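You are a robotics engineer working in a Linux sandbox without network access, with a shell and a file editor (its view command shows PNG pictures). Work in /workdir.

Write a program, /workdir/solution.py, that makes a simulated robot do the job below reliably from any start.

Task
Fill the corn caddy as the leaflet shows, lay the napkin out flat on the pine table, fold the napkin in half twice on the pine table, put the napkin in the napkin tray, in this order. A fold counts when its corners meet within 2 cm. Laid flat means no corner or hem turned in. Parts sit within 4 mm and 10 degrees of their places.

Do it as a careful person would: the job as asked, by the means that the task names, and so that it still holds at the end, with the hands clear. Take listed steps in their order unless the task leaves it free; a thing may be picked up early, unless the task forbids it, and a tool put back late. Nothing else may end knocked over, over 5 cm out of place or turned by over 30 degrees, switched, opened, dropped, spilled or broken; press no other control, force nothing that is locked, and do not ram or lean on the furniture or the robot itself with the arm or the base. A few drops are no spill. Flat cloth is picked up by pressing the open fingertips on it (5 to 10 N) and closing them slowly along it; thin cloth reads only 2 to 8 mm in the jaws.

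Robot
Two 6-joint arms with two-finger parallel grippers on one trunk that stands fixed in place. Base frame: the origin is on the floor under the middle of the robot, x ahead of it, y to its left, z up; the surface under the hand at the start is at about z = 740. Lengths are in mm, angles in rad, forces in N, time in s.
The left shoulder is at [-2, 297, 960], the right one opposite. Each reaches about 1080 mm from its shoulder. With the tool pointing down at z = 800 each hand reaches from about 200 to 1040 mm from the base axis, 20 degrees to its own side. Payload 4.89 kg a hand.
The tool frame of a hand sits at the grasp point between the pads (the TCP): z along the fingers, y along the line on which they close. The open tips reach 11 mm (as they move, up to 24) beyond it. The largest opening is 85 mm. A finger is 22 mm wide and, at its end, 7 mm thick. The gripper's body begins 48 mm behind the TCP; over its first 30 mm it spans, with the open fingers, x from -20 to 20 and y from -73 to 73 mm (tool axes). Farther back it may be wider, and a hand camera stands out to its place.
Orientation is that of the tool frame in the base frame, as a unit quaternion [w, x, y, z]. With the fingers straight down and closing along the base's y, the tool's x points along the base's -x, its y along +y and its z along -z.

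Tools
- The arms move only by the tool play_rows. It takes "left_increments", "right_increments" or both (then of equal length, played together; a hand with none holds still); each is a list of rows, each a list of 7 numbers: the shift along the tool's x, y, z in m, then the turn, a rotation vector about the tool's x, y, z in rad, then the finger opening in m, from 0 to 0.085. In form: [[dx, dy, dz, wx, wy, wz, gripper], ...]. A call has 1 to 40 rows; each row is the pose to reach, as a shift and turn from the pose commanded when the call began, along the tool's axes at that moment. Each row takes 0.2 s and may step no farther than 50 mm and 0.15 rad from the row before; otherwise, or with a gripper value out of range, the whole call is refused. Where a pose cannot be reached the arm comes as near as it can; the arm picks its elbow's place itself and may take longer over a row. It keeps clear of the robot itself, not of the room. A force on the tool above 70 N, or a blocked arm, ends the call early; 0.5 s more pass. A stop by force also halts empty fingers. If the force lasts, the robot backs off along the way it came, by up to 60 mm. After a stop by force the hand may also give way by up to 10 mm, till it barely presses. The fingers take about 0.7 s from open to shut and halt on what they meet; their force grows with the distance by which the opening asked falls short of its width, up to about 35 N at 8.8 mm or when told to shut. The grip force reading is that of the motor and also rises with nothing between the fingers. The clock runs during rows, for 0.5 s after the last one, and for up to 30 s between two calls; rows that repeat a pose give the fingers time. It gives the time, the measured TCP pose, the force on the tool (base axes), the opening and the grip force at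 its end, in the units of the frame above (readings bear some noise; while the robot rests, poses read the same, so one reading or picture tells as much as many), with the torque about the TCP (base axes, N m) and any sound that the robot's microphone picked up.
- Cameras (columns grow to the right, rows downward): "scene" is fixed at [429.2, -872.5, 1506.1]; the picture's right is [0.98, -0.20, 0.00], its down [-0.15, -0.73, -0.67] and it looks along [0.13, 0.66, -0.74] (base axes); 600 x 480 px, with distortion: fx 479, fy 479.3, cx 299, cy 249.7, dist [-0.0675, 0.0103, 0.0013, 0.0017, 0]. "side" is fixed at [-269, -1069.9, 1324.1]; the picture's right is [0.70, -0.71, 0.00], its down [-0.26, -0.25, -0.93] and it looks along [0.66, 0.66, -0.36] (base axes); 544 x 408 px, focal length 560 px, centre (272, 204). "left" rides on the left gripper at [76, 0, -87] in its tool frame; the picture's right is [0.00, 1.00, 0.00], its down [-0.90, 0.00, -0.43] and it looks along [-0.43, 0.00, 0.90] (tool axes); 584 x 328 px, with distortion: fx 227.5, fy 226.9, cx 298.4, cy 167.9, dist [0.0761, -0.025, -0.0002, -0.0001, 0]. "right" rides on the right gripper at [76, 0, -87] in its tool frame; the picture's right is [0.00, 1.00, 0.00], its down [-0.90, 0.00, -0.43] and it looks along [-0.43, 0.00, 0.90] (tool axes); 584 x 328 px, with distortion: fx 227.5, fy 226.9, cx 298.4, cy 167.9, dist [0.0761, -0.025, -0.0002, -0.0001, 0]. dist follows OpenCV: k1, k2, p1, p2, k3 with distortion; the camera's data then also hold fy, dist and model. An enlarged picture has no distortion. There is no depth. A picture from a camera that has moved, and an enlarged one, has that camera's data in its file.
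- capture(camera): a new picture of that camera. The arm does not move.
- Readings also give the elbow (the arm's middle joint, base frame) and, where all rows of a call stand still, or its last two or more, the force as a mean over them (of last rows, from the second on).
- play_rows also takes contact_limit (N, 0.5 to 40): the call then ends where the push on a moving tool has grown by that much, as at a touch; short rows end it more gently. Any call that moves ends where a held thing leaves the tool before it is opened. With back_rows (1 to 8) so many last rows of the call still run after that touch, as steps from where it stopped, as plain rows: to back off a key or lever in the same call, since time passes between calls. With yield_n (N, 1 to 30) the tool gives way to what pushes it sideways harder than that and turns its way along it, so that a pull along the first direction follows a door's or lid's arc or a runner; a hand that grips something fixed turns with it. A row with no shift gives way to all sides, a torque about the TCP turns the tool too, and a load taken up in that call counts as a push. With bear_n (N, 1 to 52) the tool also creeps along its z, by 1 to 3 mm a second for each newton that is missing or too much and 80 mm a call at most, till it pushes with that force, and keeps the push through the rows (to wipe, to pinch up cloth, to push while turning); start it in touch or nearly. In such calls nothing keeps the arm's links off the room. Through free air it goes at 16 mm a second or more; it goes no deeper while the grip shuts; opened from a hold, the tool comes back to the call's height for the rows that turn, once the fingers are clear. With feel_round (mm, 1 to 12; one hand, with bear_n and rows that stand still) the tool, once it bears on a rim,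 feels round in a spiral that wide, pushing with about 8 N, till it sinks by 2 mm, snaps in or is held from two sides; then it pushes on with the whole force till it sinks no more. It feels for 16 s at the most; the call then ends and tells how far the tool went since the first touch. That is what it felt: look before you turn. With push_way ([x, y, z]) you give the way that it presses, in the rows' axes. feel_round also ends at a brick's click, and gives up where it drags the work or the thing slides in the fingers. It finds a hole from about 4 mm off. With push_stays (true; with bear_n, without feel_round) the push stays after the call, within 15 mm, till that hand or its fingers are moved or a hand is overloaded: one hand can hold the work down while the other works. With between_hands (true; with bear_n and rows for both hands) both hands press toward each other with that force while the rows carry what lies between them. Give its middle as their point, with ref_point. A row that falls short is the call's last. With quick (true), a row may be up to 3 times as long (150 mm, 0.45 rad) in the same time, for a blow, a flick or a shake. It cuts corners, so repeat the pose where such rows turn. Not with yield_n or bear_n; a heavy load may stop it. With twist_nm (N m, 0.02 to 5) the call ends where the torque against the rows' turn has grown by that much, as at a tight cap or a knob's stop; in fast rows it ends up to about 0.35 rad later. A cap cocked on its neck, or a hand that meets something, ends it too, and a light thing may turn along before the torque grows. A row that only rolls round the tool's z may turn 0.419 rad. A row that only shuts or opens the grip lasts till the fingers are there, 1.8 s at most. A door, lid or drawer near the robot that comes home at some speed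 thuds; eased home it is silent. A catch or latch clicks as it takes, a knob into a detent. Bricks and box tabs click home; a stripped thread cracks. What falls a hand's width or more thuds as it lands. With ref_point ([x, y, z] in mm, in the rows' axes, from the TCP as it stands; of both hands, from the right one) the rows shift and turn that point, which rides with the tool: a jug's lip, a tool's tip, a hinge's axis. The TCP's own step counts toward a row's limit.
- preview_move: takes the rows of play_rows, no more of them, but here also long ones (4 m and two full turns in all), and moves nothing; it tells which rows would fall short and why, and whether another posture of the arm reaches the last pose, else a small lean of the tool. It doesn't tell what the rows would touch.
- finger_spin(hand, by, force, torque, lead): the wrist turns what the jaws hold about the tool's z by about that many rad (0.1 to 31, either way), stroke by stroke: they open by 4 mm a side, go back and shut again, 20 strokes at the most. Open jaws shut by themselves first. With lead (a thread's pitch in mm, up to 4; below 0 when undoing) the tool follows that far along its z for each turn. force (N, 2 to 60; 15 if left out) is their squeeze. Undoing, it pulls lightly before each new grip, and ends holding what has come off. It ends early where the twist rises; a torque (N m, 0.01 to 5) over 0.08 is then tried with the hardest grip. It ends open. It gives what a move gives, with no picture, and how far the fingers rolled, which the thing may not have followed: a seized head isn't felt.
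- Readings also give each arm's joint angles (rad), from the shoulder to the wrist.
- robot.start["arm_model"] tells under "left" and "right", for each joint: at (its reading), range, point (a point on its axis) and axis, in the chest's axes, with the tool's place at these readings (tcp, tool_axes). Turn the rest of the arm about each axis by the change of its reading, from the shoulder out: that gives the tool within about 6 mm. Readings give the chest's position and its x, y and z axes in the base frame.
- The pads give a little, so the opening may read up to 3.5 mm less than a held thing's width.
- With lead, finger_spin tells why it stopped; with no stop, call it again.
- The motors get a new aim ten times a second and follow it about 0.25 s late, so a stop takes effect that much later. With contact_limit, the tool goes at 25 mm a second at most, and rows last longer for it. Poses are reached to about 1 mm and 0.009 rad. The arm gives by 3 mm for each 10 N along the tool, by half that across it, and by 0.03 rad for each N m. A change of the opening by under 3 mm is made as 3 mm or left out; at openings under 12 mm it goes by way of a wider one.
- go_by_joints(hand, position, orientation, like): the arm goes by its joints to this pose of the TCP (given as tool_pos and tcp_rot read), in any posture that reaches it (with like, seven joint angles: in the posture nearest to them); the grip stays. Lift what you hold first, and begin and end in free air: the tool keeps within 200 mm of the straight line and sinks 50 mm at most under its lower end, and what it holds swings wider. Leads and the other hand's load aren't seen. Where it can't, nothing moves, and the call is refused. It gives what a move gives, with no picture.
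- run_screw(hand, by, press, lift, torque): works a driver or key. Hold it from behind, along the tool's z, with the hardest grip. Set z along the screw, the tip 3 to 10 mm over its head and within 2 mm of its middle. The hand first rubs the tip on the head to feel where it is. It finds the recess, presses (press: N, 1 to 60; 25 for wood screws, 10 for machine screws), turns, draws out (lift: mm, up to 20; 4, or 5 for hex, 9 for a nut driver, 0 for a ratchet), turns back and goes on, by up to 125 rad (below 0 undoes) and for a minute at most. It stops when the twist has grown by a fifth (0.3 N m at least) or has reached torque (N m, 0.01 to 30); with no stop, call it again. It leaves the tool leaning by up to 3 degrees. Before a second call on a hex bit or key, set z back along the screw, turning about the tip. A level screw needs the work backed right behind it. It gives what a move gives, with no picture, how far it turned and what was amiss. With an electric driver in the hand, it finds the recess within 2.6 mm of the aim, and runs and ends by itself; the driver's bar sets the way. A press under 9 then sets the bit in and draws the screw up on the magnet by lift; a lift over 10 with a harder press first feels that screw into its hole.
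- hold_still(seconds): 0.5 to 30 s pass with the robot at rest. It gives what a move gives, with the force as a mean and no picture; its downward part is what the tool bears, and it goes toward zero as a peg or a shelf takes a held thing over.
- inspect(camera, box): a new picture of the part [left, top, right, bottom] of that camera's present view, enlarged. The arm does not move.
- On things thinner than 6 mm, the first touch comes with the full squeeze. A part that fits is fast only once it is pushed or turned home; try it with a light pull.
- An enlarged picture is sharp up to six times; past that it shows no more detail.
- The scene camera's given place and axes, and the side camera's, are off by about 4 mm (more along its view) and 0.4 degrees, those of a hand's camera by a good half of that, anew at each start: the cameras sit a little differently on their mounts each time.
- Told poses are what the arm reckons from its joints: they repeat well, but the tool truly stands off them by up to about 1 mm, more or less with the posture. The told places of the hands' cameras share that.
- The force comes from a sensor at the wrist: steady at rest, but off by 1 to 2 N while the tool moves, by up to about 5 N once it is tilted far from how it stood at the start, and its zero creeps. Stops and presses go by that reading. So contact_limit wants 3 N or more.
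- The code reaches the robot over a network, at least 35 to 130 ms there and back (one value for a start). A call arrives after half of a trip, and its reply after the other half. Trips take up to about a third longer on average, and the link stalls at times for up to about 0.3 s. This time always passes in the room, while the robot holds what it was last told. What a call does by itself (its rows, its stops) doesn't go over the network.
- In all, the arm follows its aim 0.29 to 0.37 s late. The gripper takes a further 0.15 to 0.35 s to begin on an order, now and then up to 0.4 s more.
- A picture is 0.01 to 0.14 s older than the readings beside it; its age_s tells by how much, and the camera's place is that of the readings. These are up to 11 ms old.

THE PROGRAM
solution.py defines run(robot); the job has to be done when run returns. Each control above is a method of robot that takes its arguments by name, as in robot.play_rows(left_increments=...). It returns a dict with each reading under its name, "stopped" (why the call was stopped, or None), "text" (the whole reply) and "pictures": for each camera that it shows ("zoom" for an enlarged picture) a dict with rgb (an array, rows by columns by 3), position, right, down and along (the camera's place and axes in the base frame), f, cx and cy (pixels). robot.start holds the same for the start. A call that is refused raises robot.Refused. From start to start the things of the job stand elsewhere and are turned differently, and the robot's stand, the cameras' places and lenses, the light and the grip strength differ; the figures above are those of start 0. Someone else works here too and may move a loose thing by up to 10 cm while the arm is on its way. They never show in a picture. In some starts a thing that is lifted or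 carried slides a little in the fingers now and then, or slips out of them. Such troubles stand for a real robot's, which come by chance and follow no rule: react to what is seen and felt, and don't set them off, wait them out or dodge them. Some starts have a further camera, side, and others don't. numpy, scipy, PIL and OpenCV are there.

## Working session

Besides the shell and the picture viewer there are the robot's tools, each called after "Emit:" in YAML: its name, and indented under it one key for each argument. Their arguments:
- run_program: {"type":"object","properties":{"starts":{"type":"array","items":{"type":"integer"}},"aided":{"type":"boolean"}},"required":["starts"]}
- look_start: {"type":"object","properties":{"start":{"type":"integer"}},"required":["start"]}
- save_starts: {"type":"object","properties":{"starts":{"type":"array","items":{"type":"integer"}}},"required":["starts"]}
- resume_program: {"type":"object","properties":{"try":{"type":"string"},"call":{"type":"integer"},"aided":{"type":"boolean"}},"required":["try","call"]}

Start 0 reads:
clock: 0.0
left_tool_pos: [599.5, -0.0, 1000.8]
left_tcp_rot: [0.0, 0.0, 1.0, 0.0]
left_force: [0.0, 0.0, 0.0]
left_ft_torque: [0.0, 0.0, 0.0]
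left_width: 85.3
left_gripper_force: 0.1
left_joint angles: [0.464, 0.464, 0.0, 1.356, 1.82, 1.571, 0.464]
left_elbow: [226.9, 328.1, 1339.9]
right_tool_pos: [450.8, -414.2, 1080.0]
right_tcp_rot: [0.0, 0.0, 1.0, 0.0]
right_force: [0.0, 0.0, 0.0]
right_ft_torque: [0.0, 0.0, 0.0]
right_width: 85.3
right_gripper_force: 0.1
right_joint angles: [-0.337, -0.293, 0.0, 1.979, 1.686, 1.571, -0.337]
right_elbow: [-53.1, -373.0, 1367.0]
chest position: [0.1, 0.1, 959.9]
chest axes: [[1.0, 0.0004, 0.0], [-0.0004, 1.0, 0.0], [0.0, 0.0, 1.0]]
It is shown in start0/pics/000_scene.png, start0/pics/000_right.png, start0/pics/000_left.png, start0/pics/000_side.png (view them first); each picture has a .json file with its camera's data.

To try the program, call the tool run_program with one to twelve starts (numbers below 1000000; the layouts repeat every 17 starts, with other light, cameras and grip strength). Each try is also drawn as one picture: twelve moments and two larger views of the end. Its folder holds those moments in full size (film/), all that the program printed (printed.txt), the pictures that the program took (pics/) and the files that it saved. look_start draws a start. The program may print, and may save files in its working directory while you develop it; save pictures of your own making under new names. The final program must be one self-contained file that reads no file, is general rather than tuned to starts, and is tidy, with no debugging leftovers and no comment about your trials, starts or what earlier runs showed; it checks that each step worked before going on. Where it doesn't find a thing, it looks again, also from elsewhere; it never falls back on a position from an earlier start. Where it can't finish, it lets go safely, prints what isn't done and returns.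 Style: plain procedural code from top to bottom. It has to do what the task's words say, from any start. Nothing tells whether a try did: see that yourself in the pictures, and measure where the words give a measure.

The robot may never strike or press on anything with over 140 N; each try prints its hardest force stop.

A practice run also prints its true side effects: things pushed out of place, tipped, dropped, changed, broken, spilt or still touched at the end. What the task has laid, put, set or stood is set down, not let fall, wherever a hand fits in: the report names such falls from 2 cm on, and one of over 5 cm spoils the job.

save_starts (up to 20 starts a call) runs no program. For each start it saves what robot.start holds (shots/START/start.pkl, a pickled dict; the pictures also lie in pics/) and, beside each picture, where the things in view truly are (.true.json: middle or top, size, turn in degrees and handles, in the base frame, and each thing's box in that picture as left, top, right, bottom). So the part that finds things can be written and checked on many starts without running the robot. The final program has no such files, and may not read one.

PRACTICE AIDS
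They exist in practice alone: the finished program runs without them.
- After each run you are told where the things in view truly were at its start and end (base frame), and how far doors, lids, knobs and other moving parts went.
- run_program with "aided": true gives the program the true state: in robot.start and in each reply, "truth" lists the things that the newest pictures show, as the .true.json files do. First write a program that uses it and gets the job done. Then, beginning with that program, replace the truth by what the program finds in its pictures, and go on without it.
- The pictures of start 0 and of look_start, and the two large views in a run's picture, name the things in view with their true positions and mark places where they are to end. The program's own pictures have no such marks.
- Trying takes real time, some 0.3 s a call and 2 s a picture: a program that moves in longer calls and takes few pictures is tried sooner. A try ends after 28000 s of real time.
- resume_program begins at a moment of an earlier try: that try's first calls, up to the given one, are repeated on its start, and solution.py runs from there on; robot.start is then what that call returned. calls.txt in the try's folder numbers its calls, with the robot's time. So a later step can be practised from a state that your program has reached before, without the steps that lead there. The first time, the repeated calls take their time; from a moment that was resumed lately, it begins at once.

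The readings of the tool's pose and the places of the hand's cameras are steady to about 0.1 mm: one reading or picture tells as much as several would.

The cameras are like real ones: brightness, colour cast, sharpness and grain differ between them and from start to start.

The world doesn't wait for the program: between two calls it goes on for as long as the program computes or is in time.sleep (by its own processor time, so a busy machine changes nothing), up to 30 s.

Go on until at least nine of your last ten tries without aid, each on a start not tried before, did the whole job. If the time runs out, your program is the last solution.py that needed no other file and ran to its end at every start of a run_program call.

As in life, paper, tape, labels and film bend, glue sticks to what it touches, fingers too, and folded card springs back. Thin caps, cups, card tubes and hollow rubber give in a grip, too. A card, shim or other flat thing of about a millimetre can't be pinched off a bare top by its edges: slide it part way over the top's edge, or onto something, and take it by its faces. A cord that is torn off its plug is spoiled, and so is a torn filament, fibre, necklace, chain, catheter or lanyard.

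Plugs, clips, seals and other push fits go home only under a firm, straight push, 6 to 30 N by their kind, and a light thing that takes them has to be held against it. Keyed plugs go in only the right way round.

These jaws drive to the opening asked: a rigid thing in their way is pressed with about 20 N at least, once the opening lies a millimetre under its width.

```bash
cd /workdir; ls -laR . | head -60; cat start0/pics/*.json; nproc; free -g; python3 -V
```

```text
.:
total 16
drwxr-xr-x  4 agent agent 4096 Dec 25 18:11 .
drwxr-xr-x 22 root  root  4096 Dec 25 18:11 ..
drwxr-xr-x  2 agent agent 4096 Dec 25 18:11 pics
drwxr-xr-x  3 agent agent 4096 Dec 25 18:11 start0

./pics:
total 8
drwxr-xr-x 2 agent agent 4096 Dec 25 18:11 .
drwxr-xr-x 4 agent agent 4096 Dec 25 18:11 ..

./start0:
total 12
drwxr-xr-x 3 agent agent 4096 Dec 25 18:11 .
drwxr-xr-x 4 agent agent 4096 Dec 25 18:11 ..
drwxr-xr-x 2 agent agent 4096 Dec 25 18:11 pics

./start0/pics:
total 1340
drwxr-xr-x 2 agent agent   4096 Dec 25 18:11 .
drwxr-xr-x 3 agent agent   4096 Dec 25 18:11 ..
-rw-r--r-- 1 agent agent    272 Jan  1  1970 000_left.json
-rw-r--r-- 1 agent agent 278069 Jan  1  1970 000_left.png
-rw-r--r-- 1 agent agent    275 Jan  1  1970 000_right.json
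-rw-r--r-- 1 agent agent 299245 Jan  1  1970 000_right.png
-rw-r--r-- 1 agent agent    270 Jan  1  1970 000_scene.json
-rw-r--r-- 1 agent agent 416619 Jan  1  1970 000_scene.png
-rw-r--r-- 1 agent agent    197 Jan  1  1970 000_side.json
-rw-r--r-- 1 agent agent 347898 Jan  1  1970 000_side.png
{"position": [523.8, -0.1, 1087.8], "right": [0.001, 1.0, -0.0007], "down": [0.9026, -0.0006, 0.4306], "along": [0.4306, -0.0011, -0.9026], "f": 227.5, "cx": 298.4, "cy": 167.9, "fy": 226.9, "dist": [0.0761, -0.025, -0.0002, -0.0001, 0], "model": "radial", "age_s": 0.094}{"position": [375.1, -414.0, 1166.3], "right": [0.0006, 1.0, -0.0001], "down": [0.9026, -0.0005, 0.4304], "along": [0.4304, -0.0003, -0.9026], "f": 227.5, "cx": 298.4, "cy": 167.9, "fy": 226.9, "dist": [0.0761, -0.025, -0.0002, -0.0001, 0], "model": "radial", "age_s": 0.066}{"position": [429.2, -872.5, 1506.1], "right": [0.98, -0.1989, 0.0], "down": [-0.1475, -0.7271, -0.6704], "along": [0.1333, 0.657, -0.742], "f": 479.0, "cx": 299.0, "cy": 249.7, "fy": 479.3, "dist": [-0.0675, 0.0103, 0.0013, 0.0017, 0], "model": "radial", "age_s": 0.09}{"position": [-269.0, -1069.9, 1324.1], "right": [0.7022, -0.712, 0.0], "down": [-0.2555, -0.252, -0.9334], "along": [0.6646, 0.6554, -0.3588], "f": 560.5, "cx": 272.0, "cy": 204.0, "age_s": 0.066}2
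               total        used        free      shared  buff/cache   available
Mem:               3           0           3           0           0           3
Swap:              0           0           0
Python 3.13.15
```

View /workdir/start0/pics/000_scene.png

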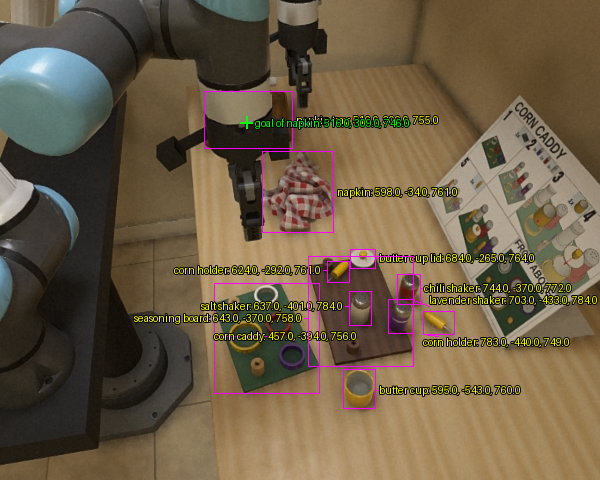

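View /workdir/start0/pics/000_right.png

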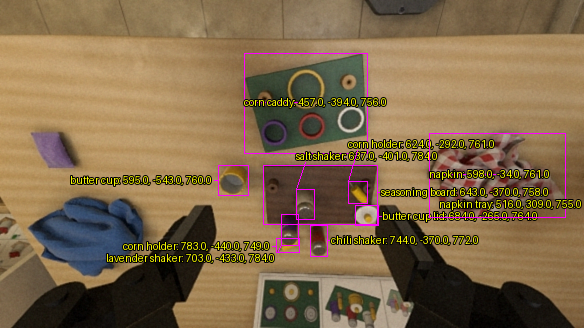

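View /workdir/start0/pics/000_left.png

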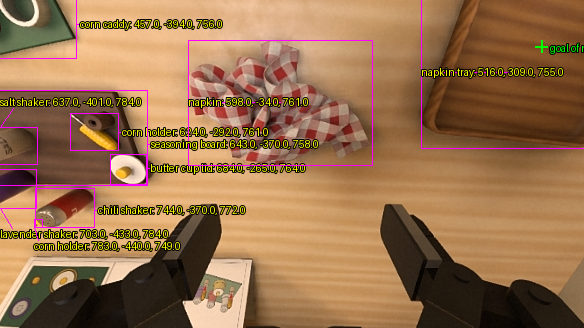

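View /workdir/start0/pics/000_side.png

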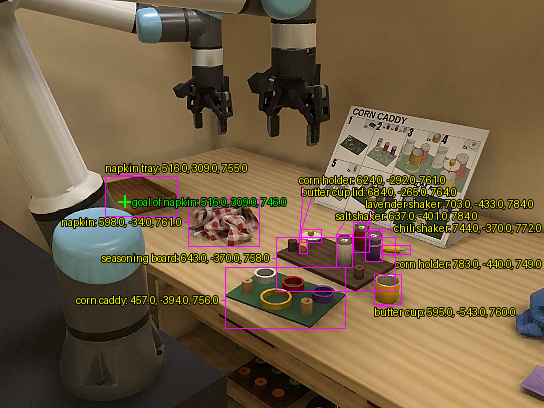

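Emit:
save_starts:
  starts: [0,1,2,3,4,5,6,7,8,9,10,11,12,13,14,15,16]

```text
shots/0: start.pkl, pics/000_scene.true.json, pics/000_right.true.json, pics/000_left.true.json, pics/000_side.true.json
shots/1: start.pkl, pics/000_scene.true.json, pics/000_right.true.json, pics/000_left.true.json, pics/000_side.true.json
shots/2: start.pkl, pics/000_scene.true.json, pics/000_right.true.json, pics/000_left.true.json, pics/000_side.true.json
shots/3: start.pkl, pics/000_scene.true.json, pics/000_right.true.json, pics/000_left.true.json, pics/000_side.true.json
shots/4: start.pkl, pics/000_scene.true.json, pics/000_right.true.json, pics/000_left.true.json, pics/000_side.true.json
shots/5: start.pkl, pics/000_scene.true.json, pics/000_right.true.json, pics/000_left.true.json, pics/000_side.true.json
shots/6: start.pkl, pics/000_scene.true.json, pics/000_right.true.json, pics/000_left.true.json, pics/000_side.true.json
shots/7: start.pkl, pics/000_scene.true.json, pics/000_right.true.json, pics/000_left.true.json, pics/000_side.true.json
shots/8: start.pkl, pics/000_scene.true.json, pics/000_right.true.json, pics/000_left.true.json, pics/000_side.true.json
shots/9: start.pkl, pics/000_scene.true.json, pics/000_right.true.json, pics/000_left.true.json, pics/000_side.true.json
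shots/10: start.pkl, pics/000_scene.true.json, pics/000_right.true.json, pics/000_left.true.json, pics/000_side.true.json
shots/11: start.pkl, pics/000_scene.true.json, pics/000_right.true.json, pics/000_left.true.json, pics/000_side.true.json
shots/12: start.pkl, pics/000_scene.true.json, pics/000_right.true.json, pics/000_left.true.json, pics/000_side.true.json
shots/13: start.pkl, pics/000_scene.true.json, pics/000_right.true.json, pics/000_left.true.json, pics/000_side.true.json
shots/14: start.pkl, pics/000_scene.true.json, pics/000_right.true.json, pics/000_left.true.json, pics/000_side.true.json
shots/15: start.pkl, pics/000_scene.true.json, pics/000_right.true.json, pics/000_left.true.json, pics/000_side.true.json
shots/16: start.pkl, pics/000_scene.true.json, pics/000_right.true.json, pics/000_left.true.json, pics/000_side.true.json
```

```bash
cd /workdir; ls shots/0 shots/0/pics; cat shots/0/pics/000_scene.true.json; python3 -c "
import pickle
s=pickle.load(open('shots/0/start.pkl','rb'))
for k,v in s.items():
    if k=='pictures':
        for c,p in v.items(): print(c,{a:(b if a!='rgb' else b.shape) for a,b in p.items()})
    else: print(k,':',v)
"; pip list 2>/dev/null
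```

```text
shots/0:
pics
start.pkl

shots/0/pics:
000_left.json
000_left.png
000_left.true.json
000_right.json
000_right.png
000_right.true.json
000_scene.json
000_scene.png
000_scene.true.json
000_side.json
000_side.png
000_side.true.json
{"time_s": 0.0, "things": [{"name": "corn caddy", "centre": [457.0, -394.0, 756.0], "size": [200.0, 140.0, 32.0], "yaw": -80.0, "tilt": 0, "foot_top_z": [740.0, 772.0], "box": [214, 283, 319, 393]}, {"name": "salt shaker", "centre": [637.0, -401.0, 784.0], "size": [34.0, 34.0, 65.0], "yaw": -165.0, "tilt": 0, "foot_top_z": [752.0, 817.0], "box": [349, 291, 371, 325]}, {"name": "chili shaker", "centre": [744.0, -370.0, 772.0], "size": [34.0, 34.0, 65.0], "yaw": 136.0, "tilt": 0, "foot_top_z": [740.0, 805.0], "box": [397, 274, 420, 304]}, {"name": "lavender shaker", "centre": [703.0, -433.0, 784.0], "size": [34.0, 34.0, 65.0], "yaw": -21.0, "tilt": 0, "foot_top_z": [752.0, 817.0], "box": [388, 299, 413, 333]}, {"name": "butter cup", "centre": [595.0, -543.0, 760.0], "size": [50.0, 50.0, 40.0], "yaw": -45.0, "tilt": 0, "foot_top_z": [740.0, 780.0], "box": [343, 369, 375, 408]}, {"name": "butter cup lid", "centre": [684.0, -265.0, 764.0], "size": [50.0, 50.0, 25.0], "yaw": 136.0, "tilt": 0, "foot_top_z": [752.0, 777.0], "box": [350, 249, 375, 268]}, {"name": "corn holder", "centre": [783.0, -440.0, 749.0], "size": [18.0, 18.0, 67.0], "yaw": 35.0, "tilt": 90, "foot_top_z": [738.0, 761.0], "box": [423, 311, 454, 334]}, {"name": "corn holder", "centre": [624.0, -292.0, 761.0], "size": [18.0, 18.0, 67.0], "yaw": 129.0, "tilt": 90, "foot_top_z": [752.0, 770.0], "box": [327, 261, 349, 282]}, {"name": "napkin", "centre": [598.0, -34.0, 761.0], "corners": [[533.0, -131.0, 741.0], [658.0, -109.0, 745.0], [651.0, 100.0, 746.0], [576.0, 65.0, 741.0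]], "top_z": 803.0, "own_corners": [[598.0, -128.0, 741.0], [509.0, -51.0, 741.0], [674.0, 66.0, 742.0], [656.0, -24.0, 777.0]], "lies_open": 0.22, "box": [262, 151, 333, 232]}, {"name": "pine table", "top": [748.0, -240.0, 740.0], "size": [1590.0, 790.0], "yaw": 90.0}, {"name": "napkin tray", "top": [516.0, 309.0, 746.0], "size": [223.0, 223.0], "yaw": -96.0}, {"name": "seasoning board", "centre": [643.0, -370.0, 758.0], "size": [230.0, 145.0, 37.0], "yaw": -90.0, "tilt": 0, "foot_top_z": [740.0, 777.0], "box": [308, 256, 413, 366]}, {"name": "napkin tray", "centre": [516.0, 309.0, 755.0], "size": [235.0, 235.0, 30.0], "yaw": -96.0, "tilt": 0, "foot_top_z": [740.0, 770.0], "box": [204, 91, 292, 148]}]}stopped : None
text : clock: 0.0
left_tool_pos: [599.5, -0.0, 1000.8]
left_tcp_rot: [0.0, 0.0, 1.0, 0.0]
left_force: [0.0, 0.0, 0.0]
left_ft_torque: [0.0, 0.0, 0.0]
left_width: 85.3
left_gripper_force: 0.1
left_joint angles: [0.464, 0.464, 0.0, 1.356, 1.82, 1.571, 0.464]
left_elbow: [226.9, 328.1, 1339.9]
right_tool_pos: [450.8, -414.2, 1080.0]
right_tcp_rot: [0.0, 0.0, 1.0, 0.0]
right_force: [0.0, 0.0, 0.0]
right_ft_torque: [0.0, 0.0, 0.0]
right_width: 85.3
right_gripper_force: 0.1
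right_joint angles: [-0.337, -0.293, 0.0, 1.979, 1.686, 1.571, -0.337]
right_elbow: [-53.1, -373.0, 1367.0]
chest position: [0.1, 0.1, 959.9]
chest axes: [[1.0, 0.0004, 0.0], [-0.0004, 1.0, 0.0], [0.0, 0.0, 1.0]]
clock : 0.0
left_tool_pos : [599.5, -0.0, 1000.8]
left_tcp_rot : [0.0, 0.0, 1.0, 0.0]
left_force : [0.0, 0.0, 0.0]
left_ft_torque : [0.0, 0.0, 0.0]
left_width : 85.3
left_gripper_force : 0.1
left_joint angles : [0.464, 0.464, 0.0, 1.356, 1.82, 1.571, 0.464]
left_elbow : [226.9, 328.1, 1339.9]
right_tool_pos : [450.8, -414.2, 1080.0]
right_tcp_rot : [0.0, 0.0, 1.0, 0.0]
right_force : [0.0, 0.0, 0.0]
right_ft_torque : [0.0, 0.0, 0.0]
right_width : 85.3
right_gripper_force : 0.1
right_joint angles : [-0.337, -0.293, 0.0, 1.979, 1.686, 1.571, -0.337]
right_elbow : [-53.1, -373.0, 1367.0]
chest position : [0.1, 0.1, 959.9]
chest axes : [[1.0, 0.0004, 0.0], [-0.0004, 1.0, 0.0], [0.0, 0.0, 1.0]]
scene {'position': array([ 429.2, -872.5, 1506.1]), 'right': array([ 0.98  , -0.1989,  0.    ]), 'down': array([-0.1475, -0.7271, -0.6704]), 'along': array([ 0.1333,  0.657 , -0.742 ]), 'f': 479.0, 'cx': 299.0, 'cy': 249.7, 'fy': 479.3, 'dist': array([-0.0675,  0.0103,  0.0013,  0.0017,  0.    ]), 'model': 'radial', 'age_s': 0.09, 'rgb': (480, 600, 3)}
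right {'position': array([ 375.1, -414. , 1166.3]), 'right': array([ 6.e-04,  1.e+00, -1.e-04]), 'down': array([ 9.026e-01, -5.000e-04,  4.304e-01]), 'along': array([ 4.304e-01, -3.000e-04, -9.026e-01]), 'f': 227.5, 'cx': 298.4, 'cy': 167.9, 'fy': 226.9, 'dist': array([ 0.0761, -0.025 , -0.0002, -0.0001,  0.    ]), 'model': 'radial', 'age_s': 0.066, 'rgb': (328, 584, 3)}
left {'position': array([ 5.2380e+02, -1.0000e-01,  1.0878e+03]), 'right': array([ 1.e-03,  1.e+00, -7.e-04]), 'down': array([ 9.026e-01, -6.000e-04,  4.306e-01]), 'along': array([ 0.4306, -0.0011, -0.9026]), 'f': 227.5, 'cx': 298.4, 'cy': 167.9, 'fy': 226.9, 'dist': array([ 0.0761, -0.025 , -0.0002, -0.0001,  0.    ]), 'model': 'radial', 'age_s': 0.094, 'rgb': (328, 584, 3)}
side {'position': array([ -269. , -1069.9,  1324.1]), 'right': array([ 0.7022, -0.712 ,  0.    ]), 'down': array([-0.2555, -0.252 , -0.9334]), 'along': array([ 0.6646,  0.6554, -0.3588]), 'f': 560.5, 'cx': 272.0, 'cy': 204.0, 'age_s': 0.066, 'rgb': (408, 544, 3)}
arm_model : {'left': {'at': [0.46443, 0.46513, 0.0, 1.3556, 1.82108, 1.57045, 0.46426], 'range': [[-2.96706, 2.96706], [-1.65806, 1.95477], [0.0, 0.0], [0.03491, 2.86234], [-1.15192, 4.76475], [-2.96706, 2.96706], [-3.05433, 3.05433]], 'point': [[60.0, 420.0, 0.0], [-1.8, 296.6, 0.0], [-1.8, 296.6, 0.0], [227.3, 328.4, 379.9], [566.9, 158.3, 282.9], [510.0, 44.7, 282.9], [599.4, -0.1, 183.0]], 'axis': [[0.0, 0.0, -1.0], [0.4479, 0.8941, 0.0], [0.0, 0.0, 0.0], [0.4479, 0.8941, 0.0], [-0.4479, -0.8941, 0.0], [0.8941, -0.4479, 0.0005], [-0.0003, 0.0005, 1.0]], 'slides': [False, False, False, False, False, False, False], 'tcp': [599.5, -0.2, 40.9], 'tool_axes': [[-1.0, 0.0001, -0.0003], [0.0001, 1.0, -0.0005], [0.0003, -0.0005, -1.0]]}, 'right': {'at': [-0.33667, -0.29322, 0.0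, 1.97903, 1.68634, 1.57062, -0.33685], 'range': [[-2.96706, 2.96706], [-1.65806, 1.95477], [0.0, 0.0], [0.03491, 2.86234], [-1.15192, 4.76475], [-2.96706, 2.96706], [-3.05433, 3.05433]], 'point': [[60.0, -420.0, 0.0], [105.6, -289.8, 0.0], [105.6, -289.8, 0.0], [-53.6, -372.8, 406.9], [313.9, -501.5, 361.8], [355.9, -381.6, 361.8], [450.3, -414.6, 261.9]], 'axis': [[0.0, 0.0, 1.0], [0.3303, 0.9439, 0.0], [0.0, 0.0, 0.0], [0.3303, 0.9439, 0.0], [-0.3303, -0.9439, 0.0], [-0.9439, 0.3303, -0.0005], [0.0006, 0.0, -1.0]], 'slides': [False, False, False, False, False, False, False], 'tcp': [450.4, -414.6, 119.9], 'tool_axes': [[-1.0, -0.0002, -0.0006], [-0.0002, 1.0, 0.0], [0.0006, 0.0, -1.0]]}}
```

```bash
cd /workdir; mkdir -p v; python3 -c "
import pickle,numpy as np,cv2
for cam in ['scene']:
  ims=[]
  for i in range(17):
    s=pickle.load(open(f'shots/{i}/start.pkl','rb'))
    im=s['pictures'][cam]['rgb'].copy()
    cv2.putText(im,str(i),(5,25),0,0.8,(255,255,0),2)
    ims.append(im)
    print(i,im.shape,s['left_tool_pos'],s['right_tool_pos'],s['pictures'][cam]['position'],list(s['pictures']))
  ims.append(ims[0]*0)
  for j in range(3):
    g=np.vstack([np.hstack(ims[j*6+r*3:j*6+r*3+3]) for r in range(2)])
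    cv2.imwrite(f'v/{cam}{j}.png',g[...,::-1])
"
```

```text
0 (480, 600, 3) [599.5, -0.0, 1000.8] [450.8, -414.2, 1080.0] [ 429.2 -872.5 1506.1] ['scene', 'right', 'left', 'side']
1 (480, 600, 3) [554.8, 78.0, 1042.8] [511.0, -375.8, 1027.8] [   52.1 -1117.8  2235.5] ['scene', 'right', 'left', 'side']
2 (480, 600, 3) [560.3, -1.4, 1079.4] [460.5, -467.4, 1054.5] [ 575.6 -950.7 1459.8] ['scene', 'right', 'left', 'side']
3 (480, 600, 3) [560.4, 20.4, 1022.5] [477.7, -486.5, 1078.7] [ 374.6 -861.6 1537.1] ['scene', 'right', 'left', 'side']
4 (480, 600, 3) [554.3, 82.6, 992.7] [625.5, -348.6, 1017.5] [ 214.6 -763.8 1397.8] ['scene', 'right', 'left', 'side']
5 (480, 600, 3) [547.4, 121.9, 1057.2] [570.4, -449.8, 1047.4] [ 120.  -412.6 1680.5] ['scene', 'right', 'left', 'side']
6 (480, 600, 3) [558.1, 54.3, 1064.4] [516.3, -401.4, 1001.4] [  388.  -1262.8  1546.6] ['scene', 'right', 'left', 'side']
7 (480, 600, 3) [553.1, 91.0, 1022.0] [501.1, -414.8, 1011.3] [ 476.9 -668.3 1673.7] ['scene', 'right', 'left', 'side']
8 (480, 600, 3) [555.6, 72.2, 1055.3] [488.2, -463.0, 1021.5] [ 521.3 -988.5 1416.5] ['scene', 'right', 'left', 'side']
9 (480, 600, 3) [639.8, 119.3, 1002.7] [532.1, -420.0, 1077.0] [  415.1 -1016.6  1882.6] ['scene', 'right', 'left', 'side']
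10 (480, 600, 3) [560.5, 8.1, 1049.6] [461.6, -419.5, 1063.3] [ 134.2 -911.3 1448.1] ['scene', 'right', 'left', 'side']
11 (480, 600, 3) [560.5, 3.7, 1064.3] [509.9, -482.8, 1029.5] [ -75.6 -694.4 1504.6] ['scene', 'right', 'left', 'side']
12 (480, 600, 3) [560.6, 14.9, 1060.7] [474.8, -379.9, 1004.3] [ 426.8 -758.2 1617.9] ['scene', 'right', 'left', 'side']
13 (480, 600, 3) [560.2, -8.1, 980.6] [455.5, -490.8, 979.8] [  644.3 -1033.5  1817.4] ['scene', 'right', 'left', 'side']
14 (480, 600, 3) [642.6, 106.4, 991.5] [508.1, -315.6, 996.9] [ 626.5 -659.3 1609.8] ['scene', 'right', 'left', 'side']
15 (480, 600, 3) [556.9, 59.9, 1063.1] [440.8, -409.1, 1063.9] [ -21.7 -730.1 1386.8] ['scene', 'right', 'left', 'side']
16 (480, 600, 3) [619.9, -22.2, 1011.9] [476.4, -520.4, 1025.0] [  567.4 -1218.4  2250. ] ['scene', 'right', 'left', 'side']
```

View /workdir/v/scene0.png

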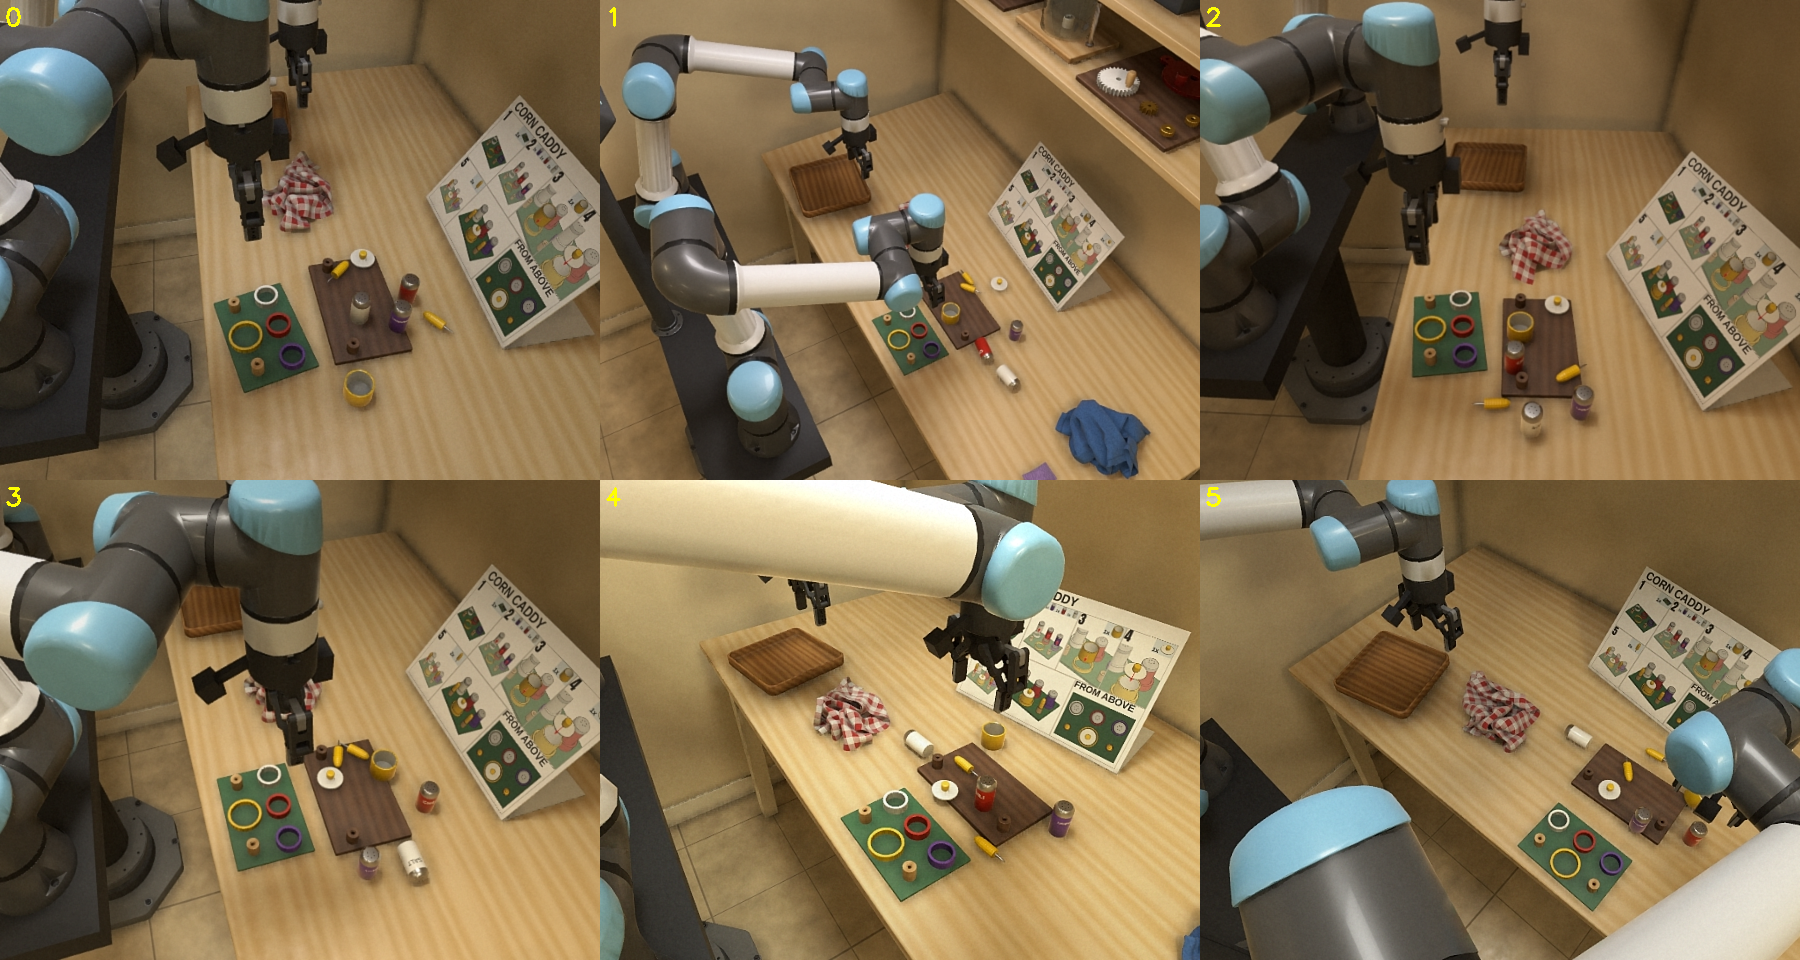

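View /workdir/v/scene1.png

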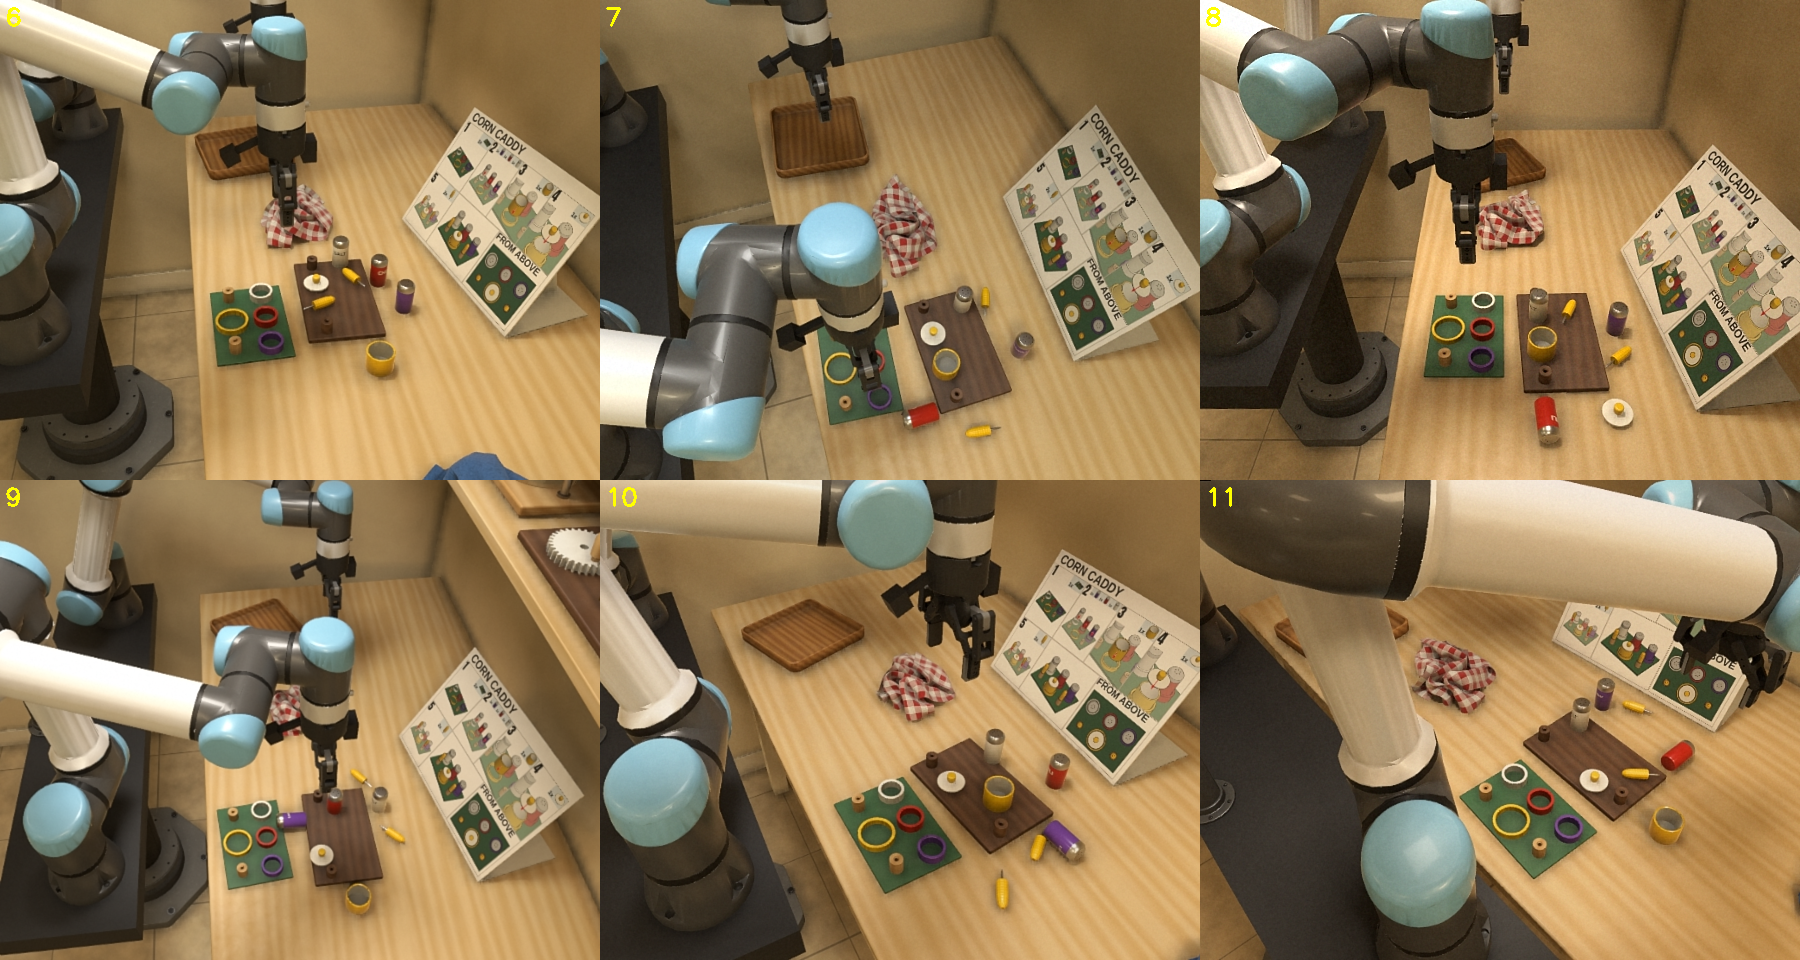

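View /workdir/v/scene2.png

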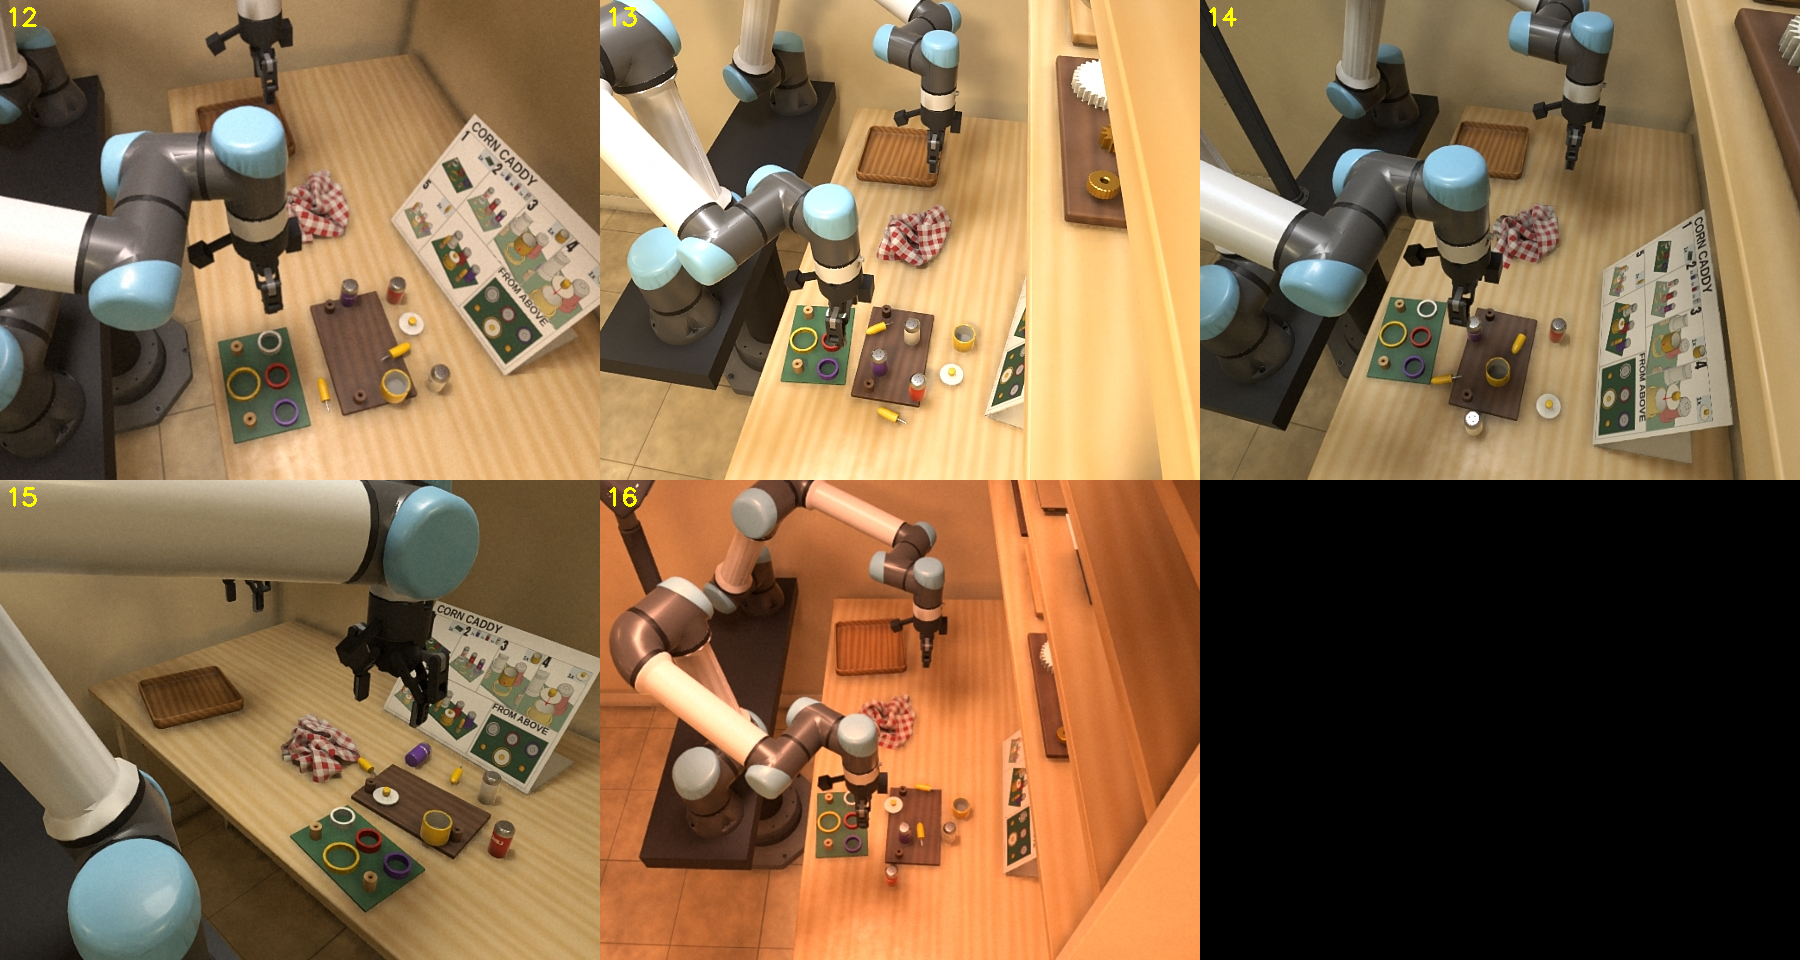

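```bash
cd /workdir; python3 -c "
import json,glob
for i in range(17):
    d={}
    for c in ['scene','right','left','side']:
        for t in json.load(open(f'shots/{i}/pics/000_{c}.true.json'))['things']:
            k=(t['name'],tuple(t.get('centre',t.get('top'))))
            d[k]=t
    print('---',i)
    s=''
    for k,t in sorted(d.items()):
        if t['name']=='napkin': s+=' napkin %s top %s'%([int(x) for x in k[1]],t['top_z'])
        elif t['name']=='napkin tray' and 'top' in t: continue
        else: s+=' | %s %s y%d t%s'%(t['name'].replace(' shaker','').replace('butter ','').replace('corn ',''),[int(x) for x in k[1]],t['yaw'],t.get('tilt'))
    print(s)
"
```

```text
--- 0
 | cup [595, -543, 760] y-45 t0 | cup lid [684, -265, 764] y136 t0 | chili [744, -370, 772] y136 t0 | caddy [457, -394, 756] y-80 t0 | holder [624, -292, 761] y129 t90 | holder [783, -440, 749] y35 t90 | lavender [703, -433, 784] y-21 t0 napkin [598, -34, 761] top 803.0 | napkin tray [516, 309, 755] y-96 t0 | pine table [748, -240, 740] y90 tNone | salt [637, -401, 784] y-165 t0 | seasoning board [643, -370, 758] y-90 t0
--- 1
 | cup [634, -326, 772] y-105 t0 | cup lid [827, -289, 752] y101 t0 | chili [660, -464, 757] y171 t90 | caddy [504, -323, 756] y-90 t0 | holder [737, -273, 761] y-146 t90 | holder [754, -222, 749] y2 t90 | lavender [765, -459, 772] y2 t0 napkin [686, 20, 762] top 803.0 | napkin tray [548, 330, 755] y-98 t0 | pine table [798, -190, 740] y90 tNone | salt [671, -564, 757] y8 t90 | seasoning board [672, -307, 758] y-90 t0
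--- 2
 | cup [605, -403, 772] y66 t0 | cup lid [683, -328, 764] y-88 t0 | chili [593, -480, 784] y62 t0 | caddy [462, -391, 756] y-82 t0 | holder [553, -552, 749] y-88 t90 | holder [699, -492, 761] y121 t90 | lavender [707, -560, 772] y18 t0 napkin [646, -129, 761] top 813.0 | napkin tray [514, 229, 755] y-94 t0 | pine table [748, -290, 740] y90 tNone | salt [621, -593, 772] y46 t0 | seasoning board [643, -420, 758] y-90 t0
--- 3
 | cup [702, -383, 772] y4 t0 | cup lid [598, -371, 764] y-93 t0 | chili [750, -474, 772] y-11 t0 | caddy [456, -397, 756] y-91 t0 | holder [633, -320, 761] y-23 t90 | holder [666, -323, 761] y38 t90 | lavender [596, -561, 772] y15 t0 napkin [586, -90, 761] top 811.0 | napkin tray [521, 263, 755] y-92 t0 | pine table [748, -290, 740] y90 tNone | salt [674, -576, 757] y177 t90 | seasoning board [632, -408, 758] y-93 t0
--- 4
 | cup [806, -223, 760] y-61 t0 | cup lid [625, -291, 764] y87 t0 | caddy leaflet [1000, -212, 873] y-79 t0 | chili [664, -356, 784] y-95 t0 | caddy [504, -331, 756] y-90 t0 | holder [610, -435, 749] y7 t90 | holder [698, -266, 761] y-178 t90 | lavender [742, -467, 772] y-14 t0 napkin [591, 30, 760] top 805.0 | napkin tray [568, 337, 755] y-80 t0 | pine table [798, -190, 740] y90 tNone | salt [663, -150, 757] y-175 t90 | seasoning board [693, -320, 758] y-90 t0
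--- 5
 | cup [770, -446, 768] y-77 t27 | cup lid [657, -284, 764] y-90 t0 | chili [680, -482, 772] y-17 t0 | caddy [491, -309, 756] y-92 t0 | holder [732, -286, 761] y129 t90 | holder [817, -323, 749] y-176 t90 | lavender [625, -377, 784] y-70 t0 napkin [657, 58, 758] top 800.0 | napkin tray [577, 358, 755] y-76 t0 | pine table [798, -190, 740] y90 tNone | salt [734, -144, 757] y-178 t90 | seasoning board [693, -320, 758] y-90 t0
--- 6
 | cup [662, -544, 760] y94 t0 | cup lid [593, -319, 764] y-93 t0 | chili [723, -317, 772] y26 t0 | caddy [451, -397, 756] y-90 t0 | holder [586, -385, 761] y107 t90 | holder [671, -318, 761] y-155 t90 | lavender [750, -404, 772] y-144 t0 napkin [597, -68, 762] top 811.0 | napkin tray [507, 288, 755] y-81 t0 | pine table [748, -240, 740] y90 tNone | salt [656, -258, 784] y-19 t0 | seasoning board [628, -357, 758] y-93 t0
--- 7
 | cup [657, -406, 772] y-90 t0 | cup lid [657, -334, 764] y-90 t0 | chili [582, -479, 757] y-91 t90 | caddy [497, -351, 756] y-95 t0 | holder [685, -537, 749] y82 t90 | holder [787, -295, 749] y-23 t90 | lavender [813, -413, 772] y-62 t0 napkin [669, -66, 761] top 807.0 | napkin tray [552, 272, 755] y-95 t0 | pine table [798, -240, 740] y90 tNone | salt [735, -291, 784] y-165 t0 | seasoning board [693, -370, 758] y-90 t0
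--- 8
 | cup [607, -456, 772] y-90 t0 | cup lid [719, -579, 752] y63 t0 | chili [602, -594, 757] y-179 t90 | caddy [472, -400, 756] y-92 t0 | holder [667, -368, 761] y153 t90 | holder [744, -470, 749] y127 t90 | lavender [754, -399, 772] y116 t0 napkin [567, -50, 760] top 805.0 | napkin tray [535, 238, 755] y-67 t0 | pine table [748, -290, 740] y90 tNone | salt [608, -372, 784] y-64 t0 | seasoning board [643, -420, 758] y-90 t0
--- 9
 | cup [601, -531, 760] y-110 t0 | cup lid [543, -422, 764] y-97 t0 | chili [590, -306, 784] y-144 t0 | caddy [401, -364, 756] y-86 t0 | holder [669, -228, 749] y-145 t90 | holder [707, -382, 749] y44 t90 | lavender [488, -328, 760] y98 t83 napkin [551, 22, 762] top 816.0 | napkin tray [477, 319, 755] y-67 t0 | pine table [698, -240, 740] y90 tNone | salt [693, -307, 772] y-80 t0 | seasoning board [593, -370, 758] y-90 t0
--- 10
 | cup [552, -458, 772] y149 t0 | cup lid [502, -385, 764] y-84 t0 | chili [678, -463, 772] y-117 t0 | caddy [369, -424, 756] y-89 t0 | holder [462, -602, 749] y146 t90 | holder [563, -562, 749] y127 t90 | lavender [599, -581, 757] y6 t90 napkin [580, -84, 763] top 816.0 | napkin tray [435, 234, 755] y-71 t0 | pine table [648, -290, 740] y90 tNone | salt [605, -366, 784] y150 t0 | seasoning board [542, -417, 758] y-84 t0
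--- 11Traceback (most recent call last):
  File "<string>", line 14, in <module>
    else: s+=' | %s %s y%d t%s'%(t['name'].replace(' shaker','').replace('butter ','').replace('corn ',''),[int(x) for x in k[1]],t['yaw'],t.get('tilt'))
                                                                                                                                  ~^^^^^^^
KeyError: 'yaw'
```

```bash
cd /workdir; cat > solution.py <<'E'
import numpy as np, cv2
def run(robot):
    p=robot.start['pictures']['side']
    r=robot.inspect(camera='side',box=[320,100,495,250])
    print(r['text']); print({k:(v if k!='rgb' else v.shape) for k,v in r['pictures']['zoom'].items()})
    r=robot.inspect(camera='right',box=[200,30,400,180])
    print(r['text']); print({k:(v if k!='rgb' else v.shape) for k,v in r['pictures']['zoom'].items()})
    r=robot.inspect(camera='right',box=[0,0,584,328])
    print(r['text']); print({k:(v if k!='rgb' else v.shape) for k,v in r['pictures']['zoom'].items()})
    r=robot.inspect(camera='right',box=[270,150,340,220])
    print(r['text']); print({k:(v if k!='rgb' else v.shape) for k,v in r['pictures']['zoom'].items()})
    # tilt right camera to the leaflet
    rows=[[-0.02*i/10,0,0,0,-0.06*i,0,0.085] for i in range(1,11)]
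    r=robot.play_rows(right_increments=rows)
    print(r['text'],r.keys(), list(r['pictures']))
    r=robot.capture(camera='right')
    r=robot.inspect(camera='right',box=[200,100,450,260])
    print(robot.start.get('truth'))
    print(dir(robot))
E
```

```text
(no output)
```

Emit:
run_program:
  starts: [0]
  aided: true

```text
start 0: the program ran to its end; ended at 3 s after 7 calls; force stops 0; side effects: none; picture: runs/002_start0/film.png
truly, at the start (base frame, mm): corn caddy middle [457.0, -394.0, 756.0], turned -80.0 degrees; salt shaker middle [637.0, -401.0, 784.0], turned -165.0 degrees; chili shaker middle [744.0, -370.0, 772.0], turned 136.0 degrees; lavender shaker middle [703.0, -433.0, 784.0], turned -21.0 degrees; butter cup middle [595.0, -543.0, 760.0], turned -45.0 degrees; butter cup lid middle [684.0, -265.0, 764.0], turned 136.0 degrees; corn holder middle [783.0, -440.0, 749.0], turned 35.0 degrees; corn holder middle [624.0, -292.0, 761.0], turned 129.0 degrees; napkin middle [598.0, -34.0, 761.0], its own corners [[598.0, -128.0, 741.0], [509.0, -51.0, 741.0], [674.0, 66.0, 742.0], [656.0, -24.0, 777.0]], 22% lying open; pine table top [748.0, -240.0, 740.0], turned 90.0 degrees; napkin tray top [516.0, 309.0, 746.0], turned -96.0 degrees; seasoning board middle [643.0, -370.0, 758.0], turned -90.0 degrees; napkin tray middle [516.0, 309.0, 755.0], turned -96.0 degrees
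truly, at the end (base frame, mm): corn caddy middle [457.0, -394.0, 756.0], turned -80.0 degrees; salt shaker middle [637.0, -401.0, 784.0], turned -165.0 degrees; chili shaker middle [744.0, -370.0, 772.0], turned 136.0 degrees; lavender shaker middle [703.0, -433.0, 784.0], turned -21.0 degrees; butter cup middle [595.0, -543.0, 760.0], turned -45.0 degrees; butter cup lid middle [684.0, -265.0, 764.0], turned 136.0 degrees; corn holder middle [783.0, -440.0, 749.0], turned 35.0 degrees; corn holder middle [624.0, -292.0, 761.0], turned 129.0 degrees; napkin middle [598.0, -34.0, 761.0], its own corners [[598.0, -128.0, 741.0], [509.0, -51.0, 741.0], [674.0, 66.0, 742.0], [656.0, -24.0, 777.0]], 22% lying open; pine table top [748.0, -240.0, 740.0], turned 90.0 degrees; napkin tray top [516.0, 309.0, 746.0], turned -96.0 degrees; seasoning board middle [643.0, -370.0, 758.0], turned -90.0 degrees; napkin tray middle [516.0, 309.0, 755.0], turned -96.0 degrees
elbow', "right joints allow a turn about the tool's z of", 'chest position', 'chest axes', 'truth', 'pictures']) []
[{'name': 'corn caddy', 'centre': [457.0, -394.0, 756.0], 'size': [200.0, 140.0, 32.0], 'yaw': -80.0, 'tilt': 0, 'foot_top_z': [740.0, 772.0]}, {'name': 'salt shaker', 'centre': [637.0, -401.0, 784.0], 'size': [34.0, 34.0, 65.0], 'yaw': -165.0, 'tilt': 0, 'foot_top_z': [752.0, 817.0]}, {'name': 'chili shaker', 'centre': [744.0, -370.0, 772.0], 'size': [34.0, 34.0, 65.0], 'yaw': 136.0, 'tilt': 0, 'foot_top_z': [740.0, 805.0]}, {'name': 'lavender shaker', 'centre': [703.0, -433.0, 784.0], 'size': [34.0, 34.0, 65.0], 'yaw': -21.0, 'tilt': 0, 'foot_top_z': [752.0, 817.0]}, {'name': 'butter cup', 'centre': [595.0, -543.0, 760.0], 'size': [50.0, 50.0, 40.0], 'yaw': -45.0, 'tilt': 0, 'foot_top_z': [740.0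, 780.0]}, {'name': 'butter cup lid', 'centre': [684.0, -265.0, 764.0], 'size': [50.0, 50.0, 25.0], 'yaw': 136.0, 'tilt': 0, 'foot_top_z': [752.0, 777.0]}, {'name': 'corn holder', 'centre': [783.0, -440.0, 749.0], 'size': [18.0, 18.0, 67.0], 'yaw': 35.0, 'tilt': 90, 'foot_top_z': [738.0, 761.0]}, {'name': 'corn holder', 'centre': [624.0, -292.0, 761.0], 'size': [18.0, 18.0, 67.0], 'yaw': 129.0, 'tilt': 90, 'foot_top_z': [752.0, 770.0]}, {'name': 'napkin', 'centre': [598.0, -34.0, 761.0], 'corners': [[533.0, -131.0, 741.0], [658.0, -109.0, 745.0], [651.0, 100.0, 746.0], [576.0, 65.0, 741.0]], 'top_z': 803.0, 'own_corners': [[598.0, -128.0, 741.0], [509.0, -51.0, 741.0], [674.0, 66.0, 742.0], [656.0, -24.0, 777.0]], 'lies_open': 0.22}, {'name': 'pine table', 'top': [748.0, -240.0, 740.0], 'size': [1590.0, 790.0], 'yaw': 90.0}, {'name': 'napkin tray', 'top': [516.0, 309.0, 746.0], 'size': [223.0, 223.0], 'yaw': -96.0}, {'name': 'seasoning board', 'centre': [643.0, -370.0, 758.0], 'size': [230.0, 145.0, 37.0], 'yaw': -90.0, 'tilt': 0, 'foot_top_z': [740.0, 777.0]}, {'name': 'napkin tray', 'centre': [516.0, 309.0, 755.0], 'size': [235.0, 235.0, 30.0], 'yaw': -96.0, 'tilt': 0, 'foot_top_z': [740.0, 770.0]}]
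['Refused', '__class__', '__delattr__', '__dict__', '__dir__', '__doc__', '__eq__', '__firstlineno__', '__format__', '__ge__', '__getattr__', '__getattribute__', '__getstate__', '__gt__', '__hash__', '__init__', '__init_subclass__', '__le__', '__lt__', '__module__', '__ne__', '__new__', '__reduce__', '__reduce_ex__', '__repr__', '__setattr__', '__sizeof__', '__static_attributes__', '__str__', '__subclasshook__', '__weakref__', '_answer', '_n', 'start']
```

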